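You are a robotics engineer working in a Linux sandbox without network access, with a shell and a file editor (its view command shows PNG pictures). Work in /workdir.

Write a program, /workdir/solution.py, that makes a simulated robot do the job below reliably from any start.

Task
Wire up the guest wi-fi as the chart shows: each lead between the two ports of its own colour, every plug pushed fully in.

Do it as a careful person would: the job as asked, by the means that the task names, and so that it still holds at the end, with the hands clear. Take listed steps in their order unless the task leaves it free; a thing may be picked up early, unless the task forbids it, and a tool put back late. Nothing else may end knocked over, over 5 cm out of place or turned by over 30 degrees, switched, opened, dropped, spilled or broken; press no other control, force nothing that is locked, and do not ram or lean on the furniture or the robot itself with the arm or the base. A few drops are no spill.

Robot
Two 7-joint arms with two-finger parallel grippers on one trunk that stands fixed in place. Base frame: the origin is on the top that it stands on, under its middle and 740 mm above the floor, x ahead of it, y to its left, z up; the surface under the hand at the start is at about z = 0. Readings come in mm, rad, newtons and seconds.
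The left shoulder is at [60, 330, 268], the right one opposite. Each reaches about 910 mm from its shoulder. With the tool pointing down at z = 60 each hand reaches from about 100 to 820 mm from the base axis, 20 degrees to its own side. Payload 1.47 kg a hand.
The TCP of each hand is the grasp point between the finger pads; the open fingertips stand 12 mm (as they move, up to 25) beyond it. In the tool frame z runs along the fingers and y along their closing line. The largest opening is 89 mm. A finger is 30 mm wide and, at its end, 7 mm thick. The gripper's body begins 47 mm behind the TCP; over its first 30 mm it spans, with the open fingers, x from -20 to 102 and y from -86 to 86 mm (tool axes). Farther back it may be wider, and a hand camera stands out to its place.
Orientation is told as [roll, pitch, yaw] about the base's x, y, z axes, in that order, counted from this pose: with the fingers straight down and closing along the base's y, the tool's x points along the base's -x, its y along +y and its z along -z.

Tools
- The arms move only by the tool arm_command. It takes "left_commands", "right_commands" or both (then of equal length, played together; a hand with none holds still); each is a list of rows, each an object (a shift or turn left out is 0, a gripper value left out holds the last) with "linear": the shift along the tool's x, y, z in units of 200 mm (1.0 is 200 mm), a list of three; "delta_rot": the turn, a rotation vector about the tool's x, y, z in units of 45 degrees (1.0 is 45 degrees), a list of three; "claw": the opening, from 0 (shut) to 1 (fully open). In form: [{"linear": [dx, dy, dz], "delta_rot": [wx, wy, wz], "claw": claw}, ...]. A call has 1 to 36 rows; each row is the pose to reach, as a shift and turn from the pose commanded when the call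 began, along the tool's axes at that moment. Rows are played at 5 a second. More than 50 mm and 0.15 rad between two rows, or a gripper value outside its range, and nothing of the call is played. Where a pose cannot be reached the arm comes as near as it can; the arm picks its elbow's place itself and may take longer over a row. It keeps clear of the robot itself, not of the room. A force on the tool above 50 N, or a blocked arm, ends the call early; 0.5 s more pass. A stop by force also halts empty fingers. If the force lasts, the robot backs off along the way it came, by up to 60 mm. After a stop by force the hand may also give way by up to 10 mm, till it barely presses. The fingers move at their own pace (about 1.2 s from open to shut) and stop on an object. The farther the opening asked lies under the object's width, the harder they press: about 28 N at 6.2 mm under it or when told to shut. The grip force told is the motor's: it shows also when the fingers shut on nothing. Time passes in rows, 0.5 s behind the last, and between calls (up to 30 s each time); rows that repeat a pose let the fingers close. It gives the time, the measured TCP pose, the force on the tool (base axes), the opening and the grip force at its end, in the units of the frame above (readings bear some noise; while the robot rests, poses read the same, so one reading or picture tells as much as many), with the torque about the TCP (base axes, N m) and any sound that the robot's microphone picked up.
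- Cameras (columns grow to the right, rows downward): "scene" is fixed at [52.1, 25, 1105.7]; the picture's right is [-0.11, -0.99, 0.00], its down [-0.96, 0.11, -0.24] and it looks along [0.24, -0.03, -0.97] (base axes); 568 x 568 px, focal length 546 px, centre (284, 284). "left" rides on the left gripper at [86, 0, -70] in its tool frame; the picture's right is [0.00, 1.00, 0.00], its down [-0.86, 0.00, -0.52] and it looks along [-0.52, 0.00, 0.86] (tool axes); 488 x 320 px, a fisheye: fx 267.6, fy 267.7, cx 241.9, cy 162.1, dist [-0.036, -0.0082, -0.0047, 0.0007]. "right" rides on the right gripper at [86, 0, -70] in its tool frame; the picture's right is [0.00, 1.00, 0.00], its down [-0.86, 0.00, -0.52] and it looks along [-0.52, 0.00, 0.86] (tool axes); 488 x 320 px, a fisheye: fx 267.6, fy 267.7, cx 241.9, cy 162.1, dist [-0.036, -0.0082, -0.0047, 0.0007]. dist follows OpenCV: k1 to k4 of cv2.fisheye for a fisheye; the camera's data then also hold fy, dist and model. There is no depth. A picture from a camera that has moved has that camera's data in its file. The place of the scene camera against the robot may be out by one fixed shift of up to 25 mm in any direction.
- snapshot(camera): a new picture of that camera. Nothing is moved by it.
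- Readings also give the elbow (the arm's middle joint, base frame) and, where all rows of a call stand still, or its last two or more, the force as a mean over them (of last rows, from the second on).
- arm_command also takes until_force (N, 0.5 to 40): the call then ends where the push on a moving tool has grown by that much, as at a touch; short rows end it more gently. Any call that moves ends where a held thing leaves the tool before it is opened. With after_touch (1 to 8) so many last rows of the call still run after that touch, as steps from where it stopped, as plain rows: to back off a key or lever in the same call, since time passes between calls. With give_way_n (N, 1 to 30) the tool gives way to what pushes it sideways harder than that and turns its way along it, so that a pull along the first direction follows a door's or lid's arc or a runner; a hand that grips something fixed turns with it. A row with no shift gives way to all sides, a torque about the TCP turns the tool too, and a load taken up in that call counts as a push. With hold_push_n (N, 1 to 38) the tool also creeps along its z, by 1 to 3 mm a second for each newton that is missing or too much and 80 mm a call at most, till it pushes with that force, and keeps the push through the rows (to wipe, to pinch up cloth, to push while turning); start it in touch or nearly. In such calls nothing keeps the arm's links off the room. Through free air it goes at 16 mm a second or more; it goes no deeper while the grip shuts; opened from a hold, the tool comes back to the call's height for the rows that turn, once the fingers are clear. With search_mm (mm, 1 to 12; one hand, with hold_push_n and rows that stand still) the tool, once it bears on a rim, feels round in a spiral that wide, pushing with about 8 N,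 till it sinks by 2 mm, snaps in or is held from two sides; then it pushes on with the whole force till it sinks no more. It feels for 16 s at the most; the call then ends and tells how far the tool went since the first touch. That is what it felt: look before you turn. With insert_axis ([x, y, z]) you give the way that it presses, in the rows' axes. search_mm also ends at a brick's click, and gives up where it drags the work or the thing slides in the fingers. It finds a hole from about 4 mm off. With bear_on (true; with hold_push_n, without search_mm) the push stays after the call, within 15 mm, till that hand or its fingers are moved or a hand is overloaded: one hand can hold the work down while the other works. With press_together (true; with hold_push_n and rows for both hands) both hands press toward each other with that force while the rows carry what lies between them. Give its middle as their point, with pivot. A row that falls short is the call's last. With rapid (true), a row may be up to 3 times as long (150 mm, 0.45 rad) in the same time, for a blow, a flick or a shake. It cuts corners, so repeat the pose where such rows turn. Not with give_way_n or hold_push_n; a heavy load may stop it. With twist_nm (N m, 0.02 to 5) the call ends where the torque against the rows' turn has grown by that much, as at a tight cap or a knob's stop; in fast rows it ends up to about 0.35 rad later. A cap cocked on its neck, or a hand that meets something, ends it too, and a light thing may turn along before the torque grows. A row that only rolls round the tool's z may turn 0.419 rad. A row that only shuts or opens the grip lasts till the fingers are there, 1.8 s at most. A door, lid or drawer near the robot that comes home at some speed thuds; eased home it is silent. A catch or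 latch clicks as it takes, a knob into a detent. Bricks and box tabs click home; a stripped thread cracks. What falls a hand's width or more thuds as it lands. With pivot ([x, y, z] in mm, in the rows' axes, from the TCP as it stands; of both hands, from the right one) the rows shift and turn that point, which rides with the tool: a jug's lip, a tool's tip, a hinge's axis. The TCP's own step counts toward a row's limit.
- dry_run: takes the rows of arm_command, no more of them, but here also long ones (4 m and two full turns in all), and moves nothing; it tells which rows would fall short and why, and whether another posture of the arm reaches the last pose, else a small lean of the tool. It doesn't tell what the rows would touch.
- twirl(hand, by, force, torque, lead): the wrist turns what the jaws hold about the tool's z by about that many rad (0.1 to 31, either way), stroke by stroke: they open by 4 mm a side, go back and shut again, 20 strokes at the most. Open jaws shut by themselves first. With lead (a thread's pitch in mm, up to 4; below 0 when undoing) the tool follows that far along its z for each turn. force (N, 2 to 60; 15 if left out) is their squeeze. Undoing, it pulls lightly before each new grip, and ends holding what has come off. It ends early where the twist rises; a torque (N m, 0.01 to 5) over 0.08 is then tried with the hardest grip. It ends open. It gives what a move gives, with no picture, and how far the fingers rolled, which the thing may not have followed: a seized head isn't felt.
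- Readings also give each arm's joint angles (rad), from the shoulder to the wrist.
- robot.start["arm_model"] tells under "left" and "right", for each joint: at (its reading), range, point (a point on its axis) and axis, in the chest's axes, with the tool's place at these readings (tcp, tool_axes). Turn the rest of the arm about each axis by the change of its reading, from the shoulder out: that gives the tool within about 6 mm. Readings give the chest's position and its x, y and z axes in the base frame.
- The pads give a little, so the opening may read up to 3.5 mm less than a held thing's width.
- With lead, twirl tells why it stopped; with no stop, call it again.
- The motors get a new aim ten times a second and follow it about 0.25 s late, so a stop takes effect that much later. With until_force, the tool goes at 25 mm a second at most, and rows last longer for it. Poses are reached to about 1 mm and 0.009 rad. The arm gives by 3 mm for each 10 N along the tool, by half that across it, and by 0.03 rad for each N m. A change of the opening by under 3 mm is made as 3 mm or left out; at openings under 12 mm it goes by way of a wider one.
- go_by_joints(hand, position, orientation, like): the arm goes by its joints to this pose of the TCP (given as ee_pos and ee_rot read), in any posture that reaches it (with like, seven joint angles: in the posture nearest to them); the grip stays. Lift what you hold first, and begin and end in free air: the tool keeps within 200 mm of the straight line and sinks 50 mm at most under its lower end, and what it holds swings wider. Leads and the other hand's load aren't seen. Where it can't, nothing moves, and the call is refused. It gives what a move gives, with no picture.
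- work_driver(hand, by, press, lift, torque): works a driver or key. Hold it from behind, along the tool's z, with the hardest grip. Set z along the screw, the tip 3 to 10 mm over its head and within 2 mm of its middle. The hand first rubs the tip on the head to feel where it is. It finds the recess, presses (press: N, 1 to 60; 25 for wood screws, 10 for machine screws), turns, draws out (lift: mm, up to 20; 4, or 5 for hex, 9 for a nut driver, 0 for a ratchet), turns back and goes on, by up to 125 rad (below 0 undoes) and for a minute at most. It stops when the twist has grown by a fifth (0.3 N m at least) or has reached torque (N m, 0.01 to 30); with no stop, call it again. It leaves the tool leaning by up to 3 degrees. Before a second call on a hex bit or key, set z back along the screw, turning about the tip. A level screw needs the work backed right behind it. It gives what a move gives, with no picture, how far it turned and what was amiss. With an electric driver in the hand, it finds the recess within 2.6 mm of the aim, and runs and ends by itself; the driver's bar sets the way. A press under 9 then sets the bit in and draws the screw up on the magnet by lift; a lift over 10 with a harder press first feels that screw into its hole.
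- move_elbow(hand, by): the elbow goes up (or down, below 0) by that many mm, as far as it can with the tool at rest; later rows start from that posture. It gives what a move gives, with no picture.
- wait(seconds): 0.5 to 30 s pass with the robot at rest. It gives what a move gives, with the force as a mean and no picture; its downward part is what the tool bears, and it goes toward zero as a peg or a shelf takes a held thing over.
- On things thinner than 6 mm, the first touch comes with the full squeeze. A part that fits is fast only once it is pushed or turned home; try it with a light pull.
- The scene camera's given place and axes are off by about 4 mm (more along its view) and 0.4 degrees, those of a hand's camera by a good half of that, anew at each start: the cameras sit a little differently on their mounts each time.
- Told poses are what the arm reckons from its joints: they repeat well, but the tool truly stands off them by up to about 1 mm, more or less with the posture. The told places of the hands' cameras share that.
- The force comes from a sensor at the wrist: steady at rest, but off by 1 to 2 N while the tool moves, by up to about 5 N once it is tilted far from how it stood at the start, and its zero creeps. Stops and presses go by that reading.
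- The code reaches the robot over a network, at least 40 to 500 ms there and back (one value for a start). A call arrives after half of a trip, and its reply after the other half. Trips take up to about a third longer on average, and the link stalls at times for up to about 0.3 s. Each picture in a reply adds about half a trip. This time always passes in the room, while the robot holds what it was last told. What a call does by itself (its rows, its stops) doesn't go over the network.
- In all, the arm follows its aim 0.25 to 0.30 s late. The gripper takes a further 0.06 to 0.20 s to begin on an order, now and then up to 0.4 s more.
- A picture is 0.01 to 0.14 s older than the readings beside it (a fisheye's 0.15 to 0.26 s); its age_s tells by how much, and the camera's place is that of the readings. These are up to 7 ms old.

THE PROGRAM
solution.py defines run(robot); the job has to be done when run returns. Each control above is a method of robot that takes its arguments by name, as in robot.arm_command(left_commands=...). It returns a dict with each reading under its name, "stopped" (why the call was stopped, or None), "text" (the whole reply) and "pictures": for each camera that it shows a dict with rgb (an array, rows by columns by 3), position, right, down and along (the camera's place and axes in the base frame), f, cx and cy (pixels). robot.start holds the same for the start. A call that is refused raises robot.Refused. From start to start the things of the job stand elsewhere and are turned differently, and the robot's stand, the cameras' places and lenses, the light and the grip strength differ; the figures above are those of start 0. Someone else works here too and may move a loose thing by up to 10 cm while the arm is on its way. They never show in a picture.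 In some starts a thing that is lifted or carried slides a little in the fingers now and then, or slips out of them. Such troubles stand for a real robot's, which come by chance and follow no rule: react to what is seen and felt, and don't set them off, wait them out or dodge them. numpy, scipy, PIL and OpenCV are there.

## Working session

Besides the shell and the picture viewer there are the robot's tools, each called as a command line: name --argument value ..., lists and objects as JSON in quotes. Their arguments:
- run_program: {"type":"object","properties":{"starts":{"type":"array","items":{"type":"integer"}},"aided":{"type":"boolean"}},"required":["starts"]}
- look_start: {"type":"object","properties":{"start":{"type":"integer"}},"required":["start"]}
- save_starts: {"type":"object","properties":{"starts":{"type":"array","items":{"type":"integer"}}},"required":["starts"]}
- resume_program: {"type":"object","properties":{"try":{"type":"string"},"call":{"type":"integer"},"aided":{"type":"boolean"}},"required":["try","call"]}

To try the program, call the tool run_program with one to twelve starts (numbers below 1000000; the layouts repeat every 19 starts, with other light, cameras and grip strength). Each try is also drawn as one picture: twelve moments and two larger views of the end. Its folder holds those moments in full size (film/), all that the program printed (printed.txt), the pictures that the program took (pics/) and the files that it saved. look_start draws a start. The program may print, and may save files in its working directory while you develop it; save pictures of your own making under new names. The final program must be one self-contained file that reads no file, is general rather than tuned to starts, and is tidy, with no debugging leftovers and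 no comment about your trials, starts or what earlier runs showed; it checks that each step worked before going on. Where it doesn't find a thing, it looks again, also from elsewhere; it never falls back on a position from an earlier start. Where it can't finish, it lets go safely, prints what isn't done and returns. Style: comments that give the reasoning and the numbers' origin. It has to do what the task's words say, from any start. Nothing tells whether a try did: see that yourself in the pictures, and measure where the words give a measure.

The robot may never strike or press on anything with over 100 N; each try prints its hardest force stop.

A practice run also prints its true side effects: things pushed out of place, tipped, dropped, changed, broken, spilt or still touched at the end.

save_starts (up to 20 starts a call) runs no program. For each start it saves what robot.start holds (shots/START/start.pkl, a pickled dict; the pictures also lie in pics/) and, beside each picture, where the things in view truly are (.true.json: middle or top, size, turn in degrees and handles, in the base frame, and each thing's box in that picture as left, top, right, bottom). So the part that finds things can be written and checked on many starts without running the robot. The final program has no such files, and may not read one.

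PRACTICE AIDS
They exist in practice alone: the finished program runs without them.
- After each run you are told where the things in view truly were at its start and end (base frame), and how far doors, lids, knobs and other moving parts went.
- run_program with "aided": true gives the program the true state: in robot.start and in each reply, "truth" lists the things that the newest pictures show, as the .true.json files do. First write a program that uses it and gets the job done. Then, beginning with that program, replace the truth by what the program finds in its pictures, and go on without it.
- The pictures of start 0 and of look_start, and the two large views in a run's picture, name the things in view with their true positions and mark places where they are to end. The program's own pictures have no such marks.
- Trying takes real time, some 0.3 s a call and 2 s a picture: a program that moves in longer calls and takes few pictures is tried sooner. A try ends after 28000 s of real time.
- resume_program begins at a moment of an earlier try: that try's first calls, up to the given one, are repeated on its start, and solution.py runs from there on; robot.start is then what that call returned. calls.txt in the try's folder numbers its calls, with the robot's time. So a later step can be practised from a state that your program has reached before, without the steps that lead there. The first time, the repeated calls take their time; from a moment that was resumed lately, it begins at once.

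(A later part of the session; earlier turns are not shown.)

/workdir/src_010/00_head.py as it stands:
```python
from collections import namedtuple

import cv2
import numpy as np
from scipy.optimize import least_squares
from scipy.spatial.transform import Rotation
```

View /workdir/view/a.png

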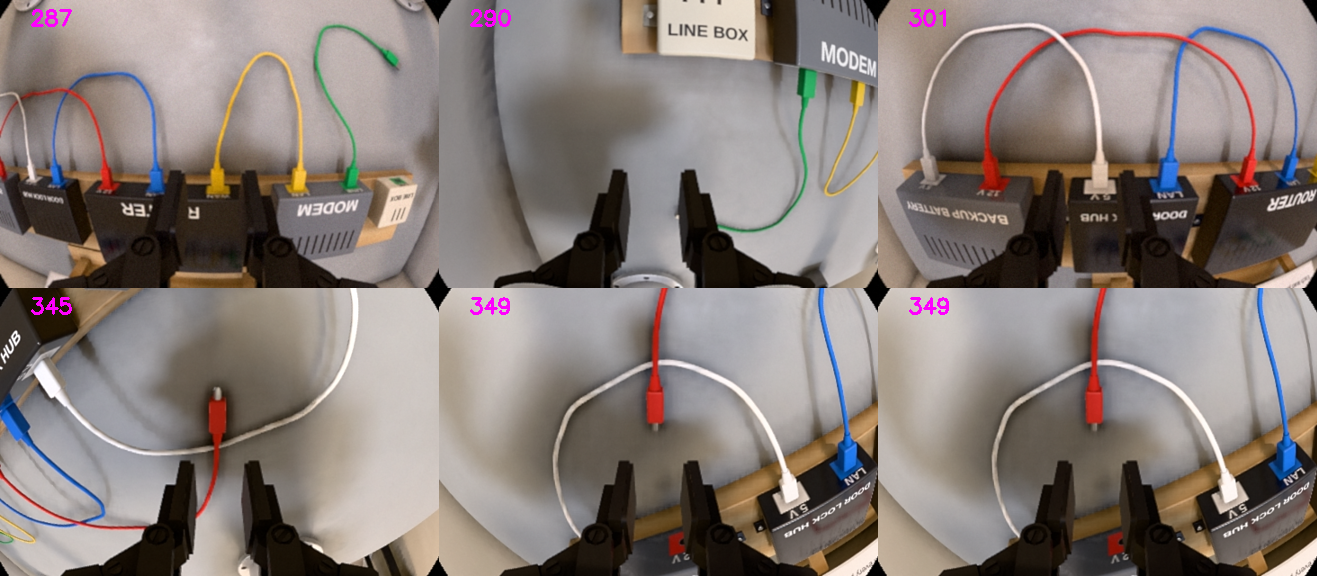

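```bash
cd /workdir; wc -l src/*; cat src/00_head.py src/10_arm.py src/20_see.py
```

```text
    8 src/00_head.py
  308 src/10_arm.py
  125 src/20_see.py
  128 src/30_ports.py
  172 src/40_plugs.py
   93 src/50_grasp.py
  568 src/60_job.py
   10 src/70_run.py
   58 src/x_debug.py
   50 src/x_survey.py
 1520 total
from collections import Counter, namedtuple
from itertools import product

import cv2
import numpy as np
from scipy.optimize import least_squares
from scipy.spatial.transform import Rotation

# ----------------------------------------------------------------------------- arms

DOWN = np.diag([-1.0, 1.0, -1.0])   # tool axes with the fingers straight down
FULL_OPENING = 89.0
FINGER = 7.0          # thickness of a fingertip
# Shoulder, elbow and wrist housings, as the scene camera shows them: drums of 48 mm
# radius that reach 105 mm outward and 60 mm inward along their joint's axis.
DRUM_RADIUS, DRUM_OUT, DRUM_IN = 48.0, 105.0, 60.0
# Corners of the gripper's body with its camera (tool axes).
HAND_CORNERS = np.array([(x, y, z) for x, y in ((-25, -86), (-25, 86), (105, -30), (105, 30))
                         for z in (-47, -110)], float)
HIGH = 170.0          # TCP height for changes of posture, which may sag by 50 mm
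CHART = 520.0         # up to here the hand stays clear of the chart behind the boxes
SWING = 110.0         # how far the controller may swing the elbow on its own
WALL_MARGIN = 8.0     # on top of the drums, whose real corners are rounded
# Near a joint's limit the controller swings the elbow to get away from it; only the
# elbow joint itself, which that would not relieve, may be used almost to its end.
JOINT_MARGINS = np.array([0.2, 0.2, 0.2, 0.05, 0.2, 0.2, 0.2])


def reach(opening):
    """How far the fingertips stand beyond the TCP: they swing on links of about 55 mm."""
    return 25.0 - 13.0 * (max(opening - 5.0, 0.0) / 84.0) ** 2


def turn(vector):
    return cv2.Rodrigues(np.asarray(vector, float))[0]


def turn_between(first, second):
    """Rotation vector (base axes) that takes one orientation to the other."""
    return Rotation.from_matrix(second @ np.swapaxes(first, -1, -2)).as_rotvec()


def wrap(angle):
    return (angle + np.pi) % (2 * np.pi) - np.pi


def heading(yaw):
    return np.array([np.cos(yaw), np.sin(yaw), 0.0])


def attitude(yaw, pitch=0.0, roll=0.0):
    """Tool axes; a positive pitch leans the wrist ahead, so the camera looks more steeply."""
    return Rotation.from_euler("xyz", [roll, pitch, yaw]).as_matrix() @ DOWN


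def pose(point, yaw=0.0, pitch=0.0, roll=0.0):
    return np.array(point, float), attitude(yaw, pitch, roll)


def raised(goal, height=HIGH):
    return np.array([*goal[0][:2], max(goal[0][2], height)]), goal[1]


def near(first, second, distance, angle):
    return (np.linalg.norm(first[0] - second[0]) < distance
            and np.linalg.norm(turn_between(first[1], second[1])) < angle)


def between(first, second, step, angle):
    """Evenly spaced poses after `first` up to `second`."""
    shift, swing = second[0] - first[0], turn_between(first[1], second[1])
    count = int(max(1, np.ceil(np.linalg.norm(shift) / step), np.ceil(np.linalg.norm(swing) / angle)))
    return [(first[0] + shift * k / count, turn(swing * k / count) @ first[1])
            for k in range(1, count + 1)]


class Trouble(Exception):
    """A step did not work; the caller looks again and tries anew."""


class Arm:
    """One arm: its readings, a model of its joints, and moves that keep it off the walls.

    The controller follows rows with the least joint motion, so the same rule run on
    the model tells beforehand where the elbow will be.
    """

    def __init__(self, robot, name):
        self.robot, self.name = robot, name
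        self.side = 1.0 if name == "left" else -1.0
        model = robot.start["arm_model"][name]
        chest = np.array(robot.start["chest axes"]).T
        origin = np.array(robot.start["chest position"])
        self.zero = np.array(model["at"])
        self.limits = np.array(model["range"])
        self.points = np.array(model["point"]) @ chest.T + origin
        axes = np.array(model["axis"]) @ chest.T
        self.axes = axes / np.linalg.norm(axes, axis=1, keepdims=True)
        self.tool = (chest @ model["tcp"] + origin, chest @ np.array(model["tool_axes"]).T)
        self.shoulder = self.points[0]
        self.read(robot.start)
        self.aim = self.pose
        self.wall = 0.0
        self.mount = np.zeros(6)    # the camera's shift and turn on its mount, in its own axes

    def read(self, reply):
        self.snapped = "snap" in reply["text"]
        self.joints = np.array(reply[self.name + "_joint angles"])
        self.pose = (np.array(reply[self.name + "_ee_pos"]),
                     Rotation.from_euler("xyz", reply[self.name + "_ee_rot"]).as_matrix() @ DOWN)
        self.width = reply[self.name + "_width"]
        self.force = np.array(reply.get(self.name + "_mean force", reply[self.name + "_wrist_force"]))

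    # ---- the model; every method takes a whole batch of postures

    def chain(self, joints):
        """Tool place, tool axes, joint points and joint axes."""
        rotation = np.tile(np.eye(3), (len(joints), 1, 1))
        shift = np.zeros((len(joints), 3))
        points, axes = [], []
        for k in range(7):
            points.append(rotation @ self.points[k] + shift)
            axes.append(rotation @ self.axes[k])
            step = Rotation.from_rotvec(axes[k] * (joints[:, k:k + 1] - self.zero[k])).as_matrix()
            rotation = step @ rotation
            shift = np.einsum("nij,nj->ni", step, shift - points[k]) + points[k]
        return (rotation @ self.tool[0] + shift, rotation @ self.tool[1],
                np.stack(points, 1), np.stack(axes, 1))

    def toward(self, joints, goal):
        """One least-motion step to a pose; also tells how far off it was (mm)."""
        place, tool, points, axes = self.chain(joints)
        lever = 200.0   # makes radians comparable with millimetres
        jacobian = np.concatenate([np.cross(axes, place[:, None] - points), axes * lever], 2)
        miss = np.concatenate([goal[0] - place, turn_between(tool, goal[1]) * lever], 1)
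        normal = np.swapaxes(jacobian, 1, 2) @ jacobian + np.eye(6)
        step = (jacobian @ np.linalg.solve(normal, miss[..., None]))[..., 0]
        step /= np.maximum(1.0, np.abs(step).max(1, keepdims=True) / 0.5)
        return joints + step, np.linalg.norm(miss, axis=1)

    def outreach(self, joints):
        """How far the arm stands out toward its own wall."""
        place, tool, points, axes = self.chain(joints)
        y, lean = self.side * points[..., 1], axes[..., 1]
        drums = y + np.maximum(DRUM_OUT * lean, -DRUM_IN * lean) \
            + DRUM_RADIUS * np.sqrt(np.maximum(0.0, 1 - lean ** 2))
        hand = self.side * (place[:, 1:2] + tool[:, 1] @ HAND_CORNERS.T)
        return np.concatenate([drums[:, 1::2], y[:, 2:3] + DRUM_IN, hand], 1).max(1)

    def self_clearance(self, joints):
        """Room between hand or wrist and the arm's own shoulder and column.

        Without it the controller swings the elbow aside on its own, perhaps into the wall.
        """
        place, tool, points, axes = self.chain(joints)
        hand = place[:, None] + HAND_CORNERS @ np.swapaxes(tool, 1, 2)
        wrist = points[:, 5:6] + self.side * axes[:, 5:6] * np.array([[-DRUM_IN], [20.0], [DRUM_OUT]])
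        offsets = np.concatenate([hand, wrist], 1) - self.shoulder
        along = np.clip((offsets * axes[:, 1:2]).sum(2, keepdims=True), -DRUM_OUT, DRUM_OUT)
        drum = np.linalg.norm(offsets - along * axes[:, 1:2], axis=2)
        column = np.linalg.norm(np.maximum(offsets, (-np.inf, -np.inf, 0.0)), axis=2)
        needed = [88.0] * len(HAND_CORNERS) + [120.0] * 3
        return (np.minimum(drum, column) - needed).min(1)

    def slack(self, joints):
        """Room to spare, in mm or its like; below zero the posture is not allowed."""
        points = self.chain(joints)[2]
        free = np.minimum(joints - self.limits[:, 0], self.limits[:, 1] - joints) - JOINT_MARGINS
        wall = self.wall - WALL_MARGIN - self.outreach(joints)
        # Far from the wall a swing of the elbow does no harm, so the hand may come closer.
        own = self.self_clearance(joints) + np.clip((wall - SWING) / 2, 0.0, 15.0)
        # The elbow stays up and away from the camera mast, the wrist short of the chart.
        return np.minimum.reduce([wall, own, free.min(1) * 300, (self.side * points[:, 2:4, 1]).min(1) - 150.0,
                                  points[:, 3, 2] - 400.0, CHART - points[:, 5, 0]])

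    def safety(self, joints):
        """Like the slack, but asks only that the arm cannot strike the wall."""
        return np.maximum(self.slack(joints) + WALL_MARGIN, self.wall - SWING - self.outreach(joints))

    def follow(self, joints, start, path, room=None):
        """End postures after straight moves through `path`, and the least room on the way."""
        least = np.full(len(joints), np.inf)
        for goal in path:
            for step in [*between(start, goal, 25.0, 0.12), goal]:
                joints, _ = self.toward(joints, step)
                least = np.minimum(least, (room or self.slack)(joints))
            joints, miss = self.toward(joints, goal)
            least[miss > 6.0] = -np.inf
            start = goal
        return joints, least

    def postures(self, goal):
        """Elbow-up postures that reach a pose, spread over the elbow's swing."""
        offset = goal[0] - self.shoulder
        bearing = -self.side * np.arctan2(offset[1], offset[0])
        joints = np.array([(bearing + twist + swing, lean, -twist, 2.6, 0.0, 0.8, 0.0)
                           for twist in np.linspace(-1.5, 1.5, 11) for lean in (-0.8, -0.3, 0.3)
                           for swing in (-0.3, 0.3)])
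        tool = self.chain(joints)[1]
        spin = np.einsum("nij,j->ni", np.swapaxes(tool, 1, 2), goal[1][:, 0])
        joints[:, 6] = self.side * np.arctan2(spin[:, 1], spin[:, 0])
        for _ in range(12):
            joints, miss = self.toward(joints, goal)
        joints[:, 0::2] = wrap(joints[:, 0::2])
        return joints[(miss < 1.0) & (np.abs(joints[:, [0, 2, 4]]).max(1) < 2.3) & (self.slack(joints) > 0)]

    def plan(self, path):
        """How to run through `path` with room to spare: (cost, posture to take above path[0]).

        The posture is None where plain rows from here will do; the plan is None where
        nothing will.
        """
        least = self.follow(self.joints[None], self.aim, path)[1][0]
        if least > 12.0:
            return 0.0, None
        options = self.postures(raised(path[0]))
        if len(options):
            spare = np.minimum(self.follow(options, raised(path[0]), path)[1], self.slack(options))
            # On its way there by joints the arm must clear the wall, the boxes and the chart.
            start = self.follow(self.joints[None], self.aim, [raised(self.aim)])[0]
            for share in np.linspace(0.1, 0.9, 9):
                joints = start + share * (options - start)
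                place = self.chain(joints)[0]
                spare = np.minimum(spare, self.wall - self.outreach(joints))
                spare[(place[:, 2] < HIGH - 40.0) | (place[:, 0] > CHART)] = -np.inf
            cost = 1.0 + 0.5 * np.abs(options - start).max(1) + np.maximum(0.0, 25.0 - spare) / 5
            cost[spare <= (least + 5.0 if least > 0 else 0.0)] = np.inf
            best = int(np.argmin(cost))
            if cost[best] < (3.0 + (12.0 - least) / 2 if least > 0 else np.inf):
                return cost[best], options[best]
        return (3.0 + (12.0 - least) / 2, None) if least > 0 else None

    # ---- moves

    def rows(self, path, opening=None, step=40.0, hold=0):
        start, rows = self.aim, []
        for goal in path:
            for place, tool in between(start, goal, step, 0.13):
                rows.append({"linear": (self.aim[1].T @ (place - self.aim[0]) / 200).tolist(),
                             "delta_rot": (self.aim[1].T @ turn_between(self.aim[1], tool)
                                           / (np.pi / 4)).tolist()})
            start = goal
        if opening is not None:
            for row in rows:
                row["claw"] = opening / FULL_OPENING
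        return rows + rows[-1:] * hold

    def move(self, *path, opening=None, step=40.0, hold=0, **options):
        """Straight moves through the poses of `path`; tells whether the call ran to its end."""
        rows = self.rows(path, opening, step, hold)
        if len(rows) > 36:
            way = [self.aim, *path]
            fine = [p for a, b in zip(way, way[1:]) for p in between(a, b, step + 0.01, 0.131)]
            return (self.move(*fine[:30], opening=opening, step=step + 0.1, **options)
                    and self.move(*fine[30:], opening=opening, step=step + 0.1, hold=hold, **options))
        reply = self.robot.arm_command(**{self.name + "_commands": rows}, **options)
        self.read(reply)
        done = not reply["stopped"] and "approached as far as" not in reply["text"]
        self.aim = path[-1] if done and "hold_push_n" not in options else self.pose
        return done

    def grip(self, opening):
        self.move(self.aim, opening=opening)

    def is_safe(self, path):
        return self.follow(self.joints[None], self.aim, path, self.safety)[1][0] > 0

    def check_way(self, path):
        if not self.is_safe(path):
            raise Trouble("the %s arm took another posture than planned" % self.name)

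    def begin(self, path, plan, opening=None):
        """Go to the first pose of a planned path, in the posture that the plan asks for."""
        if plan[1] is not None:
            if self.aim[0][2] < HIGH - 5.0:
                self.move(raised(self.aim))
            place, tool = raised(path[0])
            angles = Rotation.from_matrix(tool @ DOWN).as_euler("xyz")
            try:
                self.read(self.robot.go_by_joints(hand=self.name, position=place.tolist(),
                                                  orientation=angles.tolist(), like=plan[1].tolist()))
            except self.robot.Refused as refusal:
                raise Trouble("the %s arm cannot change its posture: %s" % (self.name, refusal))
            self.aim = self.pose
            self.check_way(path)
        # The last row is repeated so that the arm is at rest for a picture.
        if not self.move(path[0], opening=opening, hold=1):
            raise Trouble("the %s arm did not get to its place" % self.name)
        if not near(self.aim, self.pose, 2.0, 0.02):
            # A push may have left the commanded pose elsewhere; in free air the reading is right.
            self.aim = self.pose
            self.move(path[0], hold=1)
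        if opening is not None and abs(opening - self.width) > 4.0:
            self.grip(opening)

    def go(self, *choices, opening=None):
        """Go to one of several poses; earlier ones are better, and so are easier ones."""
        plans = []
        for rank, goal in enumerate(choices):
            plan = self.plan([goal])
            if plan is not None:
                swing = np.linalg.norm(turn_between(self.aim[1], goal[1]))
                plans.append((plan[0] + rank + 2.0 * (swing > 2.0), goal, plan))
            if plans and min(cost for cost, _, _ in plans) <= rank + 1:
                break
        if plans:
            _, goal, plan = min(plans, key=lambda entry: entry[0])
            return self.begin([goal], plan, opening)
        # From a cramped posture the way by joints sags far, so it has to begin higher up.
        lifted = raised(self.aim, 2 * HIGH)
        if self.aim[0][2] > 1.8 * HIGH or not (self.is_safe([lifted]) and self.move(lifted)):
            raise Trouble("the %s arm has no room for this move" % self.name)
        self.go(*choices, opening=opening)

    def look(self):
        return View(self.robot.snapshot(camera=self.name)["pictures"][self.name], self)

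# ----------------------------------------------------------------------------- pictures

# Hue of each lead in degrees, how far a pixel may be off it, and its least brightness (the
# table's is 1). Yellow is kept narrow because the wooden board lies at about 33 degrees,
# and yellow and red must be brighter because those plugs tint the shadow round them.
HUES = {"green": (147, 22, 0.15), "yellow": (50, 11, 0.45), "blue": (216, 18, 0.15), "red": (1, 14, 0.22)}
COLOURS = (*HUES, "white")
UP = np.array([0.0, 0.0, 1.0])


def ramp(value, low, high):
    return np.clip((value - low) / (high - low), 0.0, 1.0).astype(np.float32)


def blur(image, sigma):
    return cv2.GaussianBlur(image, (0, 0), sigma)


def grid(centre, first, second, half_first, half_second, step):
    """Points of a flat patch: columns run along `first`, rows along `second`."""
    a, b = (np.arange(-round(half / step), round(half / step) + 1) * step
            for half in (half_first, half_second))
    return centre + a[None, :, None] * first + b[:, None, None] * second


def best_match(image, template):
    """Best normalised correlation, and its offset from the image's middle in pixels."""
    scores = cv2.matchTemplate(image, template, cv2.TM_CCOEFF_NORMED)
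    _, score, _, (column, row) = cv2.minMaxLoc(scores)
    if not (0 < column < scores.shape[1] - 1 and 0 < row < scores.shape[0] - 1):
        return 0.0, np.zeros(2)
    vertex = [(a - c) / min(2 * (a - 2 * b + c), -1e-9) for a, b, c in
              (scores[row, column - 1:column + 2], scores[row - 1:row + 2, column])]
    return score, np.array([column, row]) + vertex - (np.array(scores.shape[::-1]) - 1) / 2


class View:
    """One picture of a hand camera, with the geometry to measure in it."""

    def __init__(self, picture, arm):
        self.picture, self.arm = picture, arm
        self.tool, self.opening = arm.pose, arm.width
        left, _, right = np.linalg.svd(np.stack([picture[k] for k in ("right", "down", "along")], 1))
        self.told_axes = left @ right
        rgb = picture["rgb"].astype(np.float32)
        # The grey table fills the rows farthest from the fingers: it sets white and exposure.
        near = rgb[:120, 60:-60].reshape(-1, 3)
        plain = near[np.ptp(near, axis=1) <= np.maximum(0.3 * near.max(1), np.ptp(near, axis=1).min())]
        rgb /= np.maximum(np.percentile(plain, 60, axis=0), 20.0).astype(np.float32)
        hue, saturation, self.value = cv2.split(cv2.cvtColor(rgb, cv2.COLOR_RGB2HSV))
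        self.maps = {colour: ramp(saturation, 0.2, 0.55) * ramp(self.value, dim, dim + 0.25)
                     * ramp(np.abs((hue - middle + 180) % 360 - 180), spread + 2, spread - 3)
                     for colour, (middle, spread, dim) in HUES.items()}
        # Where leads of other colours are, with the pixel of blur along their edges.
        self.foreign = {colour: cv2.dilate(np.maximum.reduce([self.maps[c] for c in HUES if c != colour]), None)
                        for colour in COLOURS}
        self.maps["white"] = rgb.min(2)
        self.grey = np.log(rgb.mean(2) + 0.02)     # white things stand out by a ratio of brightness

    def place(self, mount=None):
        """Camera position and axes, corrected by how the camera sits on its mount."""
        mount = self.arm.mount if mount is None else mount
        return self.picture["position"] + self.told_axes @ mount[:3], self.told_axes @ turn(mount[3:])

    def project(self, points, mount=None):
        origin, axes = self.place(mount)
        local, lens = (np.asarray(points) - origin) @ axes, self.picture
        radius = np.hypot(local[..., 0], local[..., 1]) + 1e-9
        angle = np.minimum(np.arctan2(radius, local[..., 2]), 1.3)
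        scale = angle * np.polyval([*lens["dist"][::-1], 1.0], angle ** 2) / radius
        return local[..., :2] * scale[..., None] * (lens["f"], lens["fy"]) + (lens["cx"], lens["cy"])

    def along_sight(self, points, height):
        """Where the lines of sight through these points pass a given height."""
        eye = self.place()[0]
        return eye + (points - eye) * (eye[2] - height) / (eye[2] - points[..., 2:])

    def sample(self, image, points):
        pixels = self.project(points).astype(np.float32)
        return cv2.remap(image, pixels, None, cv2.INTER_LINEAR, borderMode=cv2.BORDER_CONSTANT)

    def shows(self, points):
        """Which points are in the picture and not behind the fingers."""
        u, v = np.moveaxis(self.project(points), -1, 0)
        rows, columns = self.value.shape
        edge_u, edge_v = np.minimum(u, columns - 1 - u), np.minimum(v, rows - 1 - v)
        inside = (edge_u > 1) & (edge_v > 1) & (edge_u + 0.7 * edge_v > 32)   # corners are black
        tip = self.project(self.fingertips())
        gap = self.project(self.fingertips(-15.0, -8.0))[:, 0]
        below = v > tip[:, 1].min() - 3
        return inside & (~below | ((u > gap.min()) & (u < gap.max()) & (v < rows - 45)))

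    def sees_table(self, points):
        """Which points on the table are shown steeply enough to judge what lies there."""
        offset = points - self.place()[0]
        return self.shows(points) & (np.hypot(offset[..., 0], offset[..., 1]) < -1.4 * offset[..., 2])

    def fingertips(self, along=15.0, across=0.0, up=0.0):
        """The outer corners of the fingers' ends, or points offset from them."""
        local = np.array([(along, side * (self.opening / 2 + FINGER + across), reach(self.opening) - up)
                          for side in (-1, 1)])
        return self.tool[0] + local @ self.tool[1].T

    def finger_marks(self):
        """Where the fingertips' corners are in the picture, as (point, pixel) pairs."""
        # Measured in the hand cameras, the outline ends 0.55 mm farther out and 0.9 mm
        # higher than the finger's nominal size says, as the pad stops short of the tip.
        corners = np.array([self.fingertips(along, across, up) for along in (15.0, -15.0)
                            for across in (0.55, -FINGER) for up in (0.9, 15.0)])
        shade, marks = np.minimum(self.value, 0.6), []
        for finger in np.swapaxes(corners, 0, 1):
            outline = self.project(finger)
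            u, v = np.round(outline[0]).astype(int)
            half, room, fine = 9, 18, 8
            drawn = np.full(((2 * half + 1) * fine,) * 2, 255, np.uint8)
            hull = cv2.convexHull(np.round((outline - (u - half, v - half) + 0.5) * fine - 0.5).astype(np.int32))
            cv2.fillConvexPoly(drawn, hull, 0)
            template = cv2.resize(blur(drawn.astype(np.float32), 0.7 * fine), None,
                                  fx=1 / fine, fy=1 / fine, interpolation=cv2.INTER_AREA)
            score, offset = best_match(cv2.getRectSubPix(shade, (2 * (half + room) + 1,) * 2,
                                                         (float(u), float(v))), template)
            if score > 0.93:
                marks.append((finger[0], outline[0] + offset))
        return marks
```

```bash
cd /workdir; cat src/30_ports.py src/40_plugs.py
```

```text
# ----------------------------------------------------------------------------- ports

PORT_HEIGHT = 50.0            # rough, for the first search; the survey then measures it
PLATE = (27.5, 22.0)          # the coloured plate round each port, width by height
HOLES = {"network": (13.0, 9.3), "barrel": (6.7, 6.7), "usb-a": (13.5, 6.0), "usb-c": (10.0, 4.0)}
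KINDS = {"green": ["network"], "yellow": ["network"], "blue": ["network"], "red": ["barrel"],
         "white": ["usb-a", "usb-c"]}


def plate_template(kind, half_width, half_height, step):
    """A bright plate with its dark hole, on a dark ground."""
    y, z, _ = np.abs(np.moveaxis(grid(np.zeros(3), *np.eye(3)[:2], half_width, half_height, step), -1, 0))
    width, height = HOLES[kind]
    past_hole = np.hypot(y, z) - width / 2 if kind == "barrel" else np.maximum(y - width / 2, z - height / 2)
    within = np.minimum(PLATE[0] / 2 - y, PLATE[1] / 2 - z)
    return ramp(np.minimum(past_hole, within), -0.9, 0.9)


class Port:
    def __init__(self, colour, kind, point):
        self.colour, self.kind, self.point = colour, kind, point
        self.sightings = []     # (view, pixel of the hole's middle)
        self.filled = False

    def __str__(self):
        return "%s %s port at y = %.0f" % (self.colour, self.kind, self.point[1])


def scan_for_plates(view, colour, depths, yaw):
    """Likely plates of one colour as (score, point), in upright planes at these distances."""
    step, ahead, across = 1.5, heading(yaw), heading(yaw + np.pi / 2)
    template = plate_template(KINDS[colour][0], 18.0, 12.0, step)
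    ring = template / template.sum()
    image = view.maps[colour] * (1.0 if colour == "white" else view.value)
    scores, middles = [], []
    for depth in depths:
        points = grid(depth * ahead + PORT_HEIGHT * UP, across, UP, 700.0, 12.0, step)
        strip = view.sample(image, points)
        middle = points[len(points) // 2, template.shape[1] // 2:-(template.shape[1] // 2)]
        vivid = cv2.matchTemplate(strip, ring, cv2.TM_CCORR)[0] > 0.25
        scores.append(cv2.matchTemplate(strip, template, cv2.TM_CCOEFF_NORMED)[0] * vivid * view.shows(middle))
        middles.append(middle)
    scores, middles = np.concatenate(scores), np.concatenate(middles)
    return strongest([(scores[k], middles[k]) for k in np.flatnonzero(scores > 0.55)], 30.0)


def strongest(candidates, apart):
    """Candidates (score, point, ...) by falling score, without those near a better one."""
    kept = []
    for candidate in sorted(candidates, key=lambda c: -c[0]):
        if all(np.linalg.norm(candidate[1] - other[1]) > apart for other in kept):
            kept.append(candidate)
    return kept


def face_line(points):
    """Distance and yaw of the upright plane that most of these points lie in."""
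    points = np.array(points)
    slopes = [(a[0] - b[0]) / (a[1] - b[1]) for a in points for b in points if a[1] - b[1] > 60.0]
    yaw = -np.arctan(np.median(slopes)) if slopes else 0.0
    return np.median(points @ heading(yaw)), yaw


def find_row(views):
    """Distance and yaw of the boxes' fronts, from the coloured plates; None if too few show."""
    plates = [plate for colour in HUES for plate in strongest(
        [plate for view in views for plate in scan_for_plates(view, colour, np.arange(330, 560, 3.0), 0.0)],
        30.0)[:2]]
    return face_line([point for _, point in plates]) if len(plates) >= 3 else None


def find_ports(views, depth, yaw):
    """Up to two ports of each colour. Looking only along the row leaves out chart and lettering."""
    return [Port(colour, KINDS[colour][0], point) for colour in COLOURS for _, point in strongest(
        [plate for view in views for plate in scan_for_plates(view, colour, depth + np.arange(-8, 9, 2.0), yaw)],
        30.0)[:2]]


def sight_hole(view, port, yaw, kind, room=7.0, half_width=12.0, half_height=9.5):
    """Match the inside of a port's plate: (score, point of the hole's middle on the face)."""
    step, across = 0.25, heading(yaw + np.pi / 2)
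    patch = view.sample(view.value, grid(port.point, across, UP, half_width + room, half_height + room, step))
    score, offset = best_match(patch, plate_template(kind, half_width, half_height, step))
    return score, port.point + step * (offset[0] * across + offset[1] * UP)


def measure_ports(ports, views, arms):
    """Fit the ports' places and the cameras' seats on their mounts to all sightings at once.

    The fingertips, whose place on the tool is known, tie each camera to its hand.
    """
    _, yaw = face_line([port.point for port in ports])
    for port in ports:
        near = [view for view in views
                if view.shows(grid(port.point, heading(yaw + np.pi / 2), UP, 14.0, 14.0, 14.0)).all()
                and np.linalg.norm(port.point - view.place()[0]) < 330.0]
        matches = {kind: [sight_hole(view, port, yaw, kind) for view in near] for kind in KINDS[port.colour]}
        port.kind = max(matches, key=lambda kind: sum(score for score, _ in matches[kind]))
        port.sightings = [(view, view.project(point))
                          for view, (score, point) in zip(near, matches[port.kind]) if score > 0.7]
    marks = [(view, *mark) for view in views for mark in view.finger_marks()]
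    rough = np.array([port.point for port in ports])

    def misfit(unknown):
        mounts = dict(zip(arms, unknown[:12].reshape(2, 6)))
        points = unknown[12:].reshape(-1, 3)
        # Each term is scaled by its likely error: 0.4 mm for a told pose, 0.8 px for a
        # fingertip, 1.5 to 3 mm and 0.003 rad for a mount, 15 mm for the rough places.
        terms = [(view.project(point, mounts[view.arm]) - pixel) / view.picture["f"]
                 * np.linalg.norm(point - view.picture["position"]) / 0.4
                 for port, point in zip(ports, points) for view, pixel in port.sightings]
        terms += [(view.project(point, mounts[view.arm]) - pixel) / 0.8 for view, point, pixel in marks]
        terms += [mount / (1.5, 1.5, 3.0, 0.003, 0.003, 0.003) for mount in mounts.values()]
        # The boxes stand in one row with their ports at one height.
        line = np.polyval(np.polyfit(points[:, 1], points[:, 0], 1), points[:, 1])
        return np.concatenate([*terms, points[:, 0] - line, points[:, 2] - points[:, 2].mean(),
                               (points - rough).ravel() / 15.0])

    # False matches are weighed down from round to round.
    fit, weights = np.concatenate([*(arm.mount for arm in arms), rough.ravel()]), 1.0
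    for _ in range(4):
        fit = least_squares(lambda unknown: weights * misfit(unknown), fit, x_scale="jac", max_nfev=3).x
        weights = 1.0 / np.sqrt(1.0 + (misfit(fit) / 2.5) ** 4)
    for arm, mount in zip(arms, fit[:12].reshape(2, 6)):
        arm.mount = mount
    for port, point in zip(ports, fit[12:].reshape(-1, 3)):
        port.point = point

# ----------------------------------------------------------------------------- plugs

# Width, height and length of a plug's body and the length of its metal tip, in mm.
Size = namedtuple("Size", "width height length tip")
SIZES = {"network": Size(15.0, 13.0, 25.0, 14.0), "barrel": Size(12.0, 12.0, 25.0, 11.0),
         "usb-a": Size(17.0, 10.0, 25.0, 10.0), "usb-c": Size(13.0, 9.0, 23.0, 7.5)}
NECK = 6.0        # width of the sleeve that leads from the body to the cord
HIDDEN = 0.45     # what a piece of outline counts where another lead lies over it
CHAMFER = 2.0     # the body's edges are rounded, so its outline lies this far under its top


class Plug:
    """A plug lying on the table: `point` is under the middle of its body's front face."""

    def __init__(self, colour, kind, point, yaw, score, view):
        self.colour, self.kind, self.size = colour, kind, SIZES[kind]
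        self.point, self.yaw, self.score, self.view = point, yaw, score, view
        self.middle = self.at(-self.size.length / 2)

    def at(self, ahead, left=0.0, up=0.0):
        """Points given in the plug's own axes."""
        ahead, left, up = (np.asarray(v)[..., None] for v in (ahead, left, up))
        return self.point + ahead * heading(self.yaw) + left * heading(self.yaw + np.pi / 2) + up * UP

    def places(self, points):
        """Points as seen from above in the plug's own axes: (ahead, left)."""
        return (points - self.point) @ np.stack([heading(self.yaw), heading(self.yaw + np.pi / 2)], 1)

    def covers(self, points, rear, front):
        """Which points fall, in the plug's picture, on its own stretch from `rear` to `front`."""
        hit = False
        for height in (0.0, self.size.height):
            ahead, left = np.moveaxis(self.places(self.view.along_sight(points, height)), -1, 0)
            hit |= (np.abs(left) < self.size.width / 2 + 1.5) & (ahead > rear) & (ahead < front)
        return hit

    def shown_in(self, view):
        return view.sees_table(self.at([0, 0, -25, -25, -40], [-10, 10, -10, 10, 0], 7.0)).all()


def outline_score(view, colour, size, places, gap, base=0.0):
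    """How well a plug's outline fits the picture at each place (x, y of its middle, yaw).

    Pairs of points `gap` inside and outside the outline are compared. Sharp edges count
    and slow changes do not, so a white plug is found in the hand's shadow as well.
    """
    width, length = size.width / 2, size.length / 2
    edges = [(a, side * width, 0, side) for side in (-1, 1) for a in np.linspace(2 - length, length - 2, 6)]
    edges += [(length, b * (width - 1.5), 1, 0) for b in (-1, -0.8, 0.8, 1)]
    edges += [(-length, b * (width - 1.0), -1, 0) for b in (-1, 1)]
    # The neck and the cord tell the rear from the front.
    edges += [(-length - back, side * half, 0, side) for side in (-1, 1)
              for back, half in ((5, 3.3), (10, 2.6), (15, 2.0), (20, 2.0))]
    edges = np.array(edges)
    spin = np.exp(1j * places[:, 2:])
    spot = (places[:, :1] + 1j * places[:, 1:2]) + spin * (edges[:, 0] + 1j * edges[:, 1])
    normal = spin * (edges[:, 2] + 1j * edges[:, 3])
    body = edges[:, 0] >= -length
    top = np.where(body, size.height - CHAMFER, size.height / 2) + np.zeros(spot.shape)
    # A side that faces the camera is seen down to the table.
    facing = body & (((complex(*view.place()[0][:2]) - spot) * normal.conj()).real > 0)
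    inner = spot - np.where(body, gap, np.abs(edges[:, 1])) * normal
    core = spot - np.where(body, width, np.abs(edges[:, 1])) * normal
    outer = spot + np.where(body, gap, gap + 1.0) * normal
    points = np.concatenate([np.stack([flat.real, flat.imag, base + height], -1)
                             for flat, height in ((inner, top), (core, top), (outer, top * ~facing))])
    level, foreign = (view.sample(image, points).reshape(3, -1, len(edges)) for image in
                      (view.grey if colour == "white" else view.maps[colour], view.foreign[colour]))
    if colour == "white":
        # White plastic is at least 1.25 times as bright as the table beside it.
        inside = np.minimum(level[0], np.where(foreign[1] > 0.3, level[0], level[1]))
        contrast = np.where(foreign[2] > 0.5, HIDDEN, np.tanh((inside - level[2]) / 0.22))
    else:
        foreign = foreign * (1 - level)
        contrast = np.minimum(level[0], level[1] + foreign[1]) - level[2]
    # A cord hides a third of the outline at most; what hides more is another plug.
    neutral = HIDDEN * ramp(foreign[0].mean(1, keepdims=True), 0.5, 0.33)
    contrast = contrast + foreign[0] * (neutral - contrast)
    parts = np.stack([part.mean(1) for part in np.split(contrast, [6, 12, 16, 18], axis=1)])
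    # Sides, front, rear and neck; the weakest count again, since a bare cord lacks only a front.
    score = (0.18, 0.18, 0.14, 0.06, 0.18) @ parts + (0.19, 0.07) @ np.sort(parts[[0, 1, 2, 4]], axis=0)[:2]
    # With its neck hidden a plug fits either way round; then it more likely faces the boxes.
    return score + 0.15 * np.minimum(np.cos(places[:, 2]), 0.0)


def fit_plug(view, colour, kind, middle):
    """The best fitting plug of this kind near a point, from coarse to fine."""
    size = SIZES[kind]
    pixel = np.linalg.norm(middle - view.place()[0]) / view.picture["f"]
    best = np.array([*middle[:2], 0.0])
    for span, swing, turns, gap in ((6.0, np.pi, 31, 2.5), (2.4, 0.15, 7, 1.5), (0.9, 0.05, 7, 1.0)):
        shifts = np.linspace(-span, span, 7)
        places = best + np.stack(np.meshgrid(shifts, shifts, np.linspace(-swing, swing, turns)), -1).reshape(-1, 3)
        scores = outline_score(view, colour, size, places, max(gap, 1.7 * pixel))
        best = places[np.argmax(scores)]
        if scores.max() < 0.3:
            break
    point = np.array([*best[:2], 0.0]) + size.length / 2 * heading(best[2])
    return Plug(colour, kind, point, wrap(best[2]), scores.max(), view)


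def find_plugs(view, allowed, kinds):
    """Loose plugs of these kinds (by colour); `allowed` tells where on the table they may lie."""
    step, origin = 2.0, view.place()[0]
    points = grid(np.array([origin[0], origin[1], 7.0]), *np.eye(3)[:2], *[min(1.5 * origin[2], 420.0)] * 2, step)
    usable = view.sees_table(points) & allowed(points)
    plugs = []
    for colour in kinds:
        plain = 1 - view.sample(view.foreign[colour], points)
        if colour == "white":
            plain = plain * usable + 1e-4
            level = view.sample(view.grey, points) * plain
            close, wide = (blur(level, sigma / step) / blur(plain, sigma / step) for sigma in (3.0, 9.0))
            blobs = (close - wide) * 8 * plain
        else:
            blobs = blur(view.sample(view.maps[colour], points), 4.5 / step) / np.maximum(blur(plain, 4.5 / step), 0.5)
        peaks = usable & (blobs > 0.45) & (blobs == cv2.dilate(blobs, np.ones((9, 9))))
        seeds = strongest(list(zip(blobs[peaks], points[peaks])), 12.0)[:8]
        fits = [fit_plug(view, colour, kind, seed) for _, seed in seeds for kind in kinds[colour]]
        fits = [(plug.score, plug.middle, plug) for plug in fits if plug.score > 0.45 and plug.shown_in(view)]
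        plugs += [plug for _, _, plug in strongest(fits, 22.0)]
    return plugs


def cords(view, points, colours):
    """Where leads of these colours show in a patch of points that lie 1 mm apart."""
    found = np.zeros(points.shape[:2], bool)
    for colour in colours:
        if colour == "white":
            level = np.clip(150 + 60 * view.sample(view.grey, points), 0, 255).astype(np.uint8)
            bright = level.astype(int) - cv2.medianBlur(level, 17) > 11     # by a fifth
            found |= bright & (view.sample(view.foreign[colour], points) < 0.2)
        else:
            found |= view.sample(view.maps[colour], points) > 0.5
    return found & view.shows(points)


def surroundings(plug, lying, hanging, drape):
    """Places (ahead, left) in the plug's axes where cords lie beside it, lie on it, and hang.

    One picture has no depth, so each colour is looked for at the height where its lead
    should be: on the table, or at the height `drape` gives for a lead that is plugged in.
    """
    view, size = plug.view, plug.size
    ahead, left = np.meshgrid(np.arange(-70.0, 31.0), np.arange(-40.0, 41.0))
    table = plug.at(ahead, left, 3.0)
    beside = cords(view, table, lying) & ~plug.covers(table, -90.0, size.tip + 3.0)
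    top = plug.at(ahead, left, size.height + 2.0)
    upon = cords(view, top, set(lying) - {plug.colour, "white"})
    if plug.colour != "white" and "white" in lying:
        # A white cord shows as a gap in the body's own colour.
        gap = view.sample(view.maps[plug.colour] + view.foreign[plug.colour], top) < 0.2
        upon |= gap & (ahead < -4) & (ahead > 2 - size.length)
    upon &= (np.abs(left) < size.width / 2 - 3.5) & (ahead > -size.length - 6) & (ahead < size.tip)
    air = plug.at(ahead, left, drape(table))
    above = cords(view, air, set(hanging) - {plug.colour, "white"})
    if plug.colour != "white" and "white" in hanging:
        # The plug's metal tip is as bright as a white cord.
        above |= cords(view, air, ["white"]) & ~plug.covers(air, -3.0, size.tip + 3.0)
    return [np.stack([ahead[where], left[where]], 1) for where in (beside, upon, above)]


def seating(view, port, yaw):
    """How well a plug's outline fits in front of a port, and how far it stands out (mm)."""
    size, gaps = SIZES[port.kind], np.arange(-4.0, 10.0, 0.5)
    middles = grid(port.point - size.length / 2 * heading(yaw), heading(yaw + np.pi / 2), UP, 1.5, 0.0, 0.75)
    middles = (middles - gaps[:, None, None] * heading(yaw)).reshape(-1, 3)
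    places = np.column_stack([middles[:, :2], np.full(len(middles), yaw)])
    scores = outline_score(view, port.colour, size, places, 1.2, port.point[2] - size.height / 2)
    scores = scores.reshape(len(gaps), -1).max(1)
    return scores.max(), gaps[np.argmax(scores)]
```

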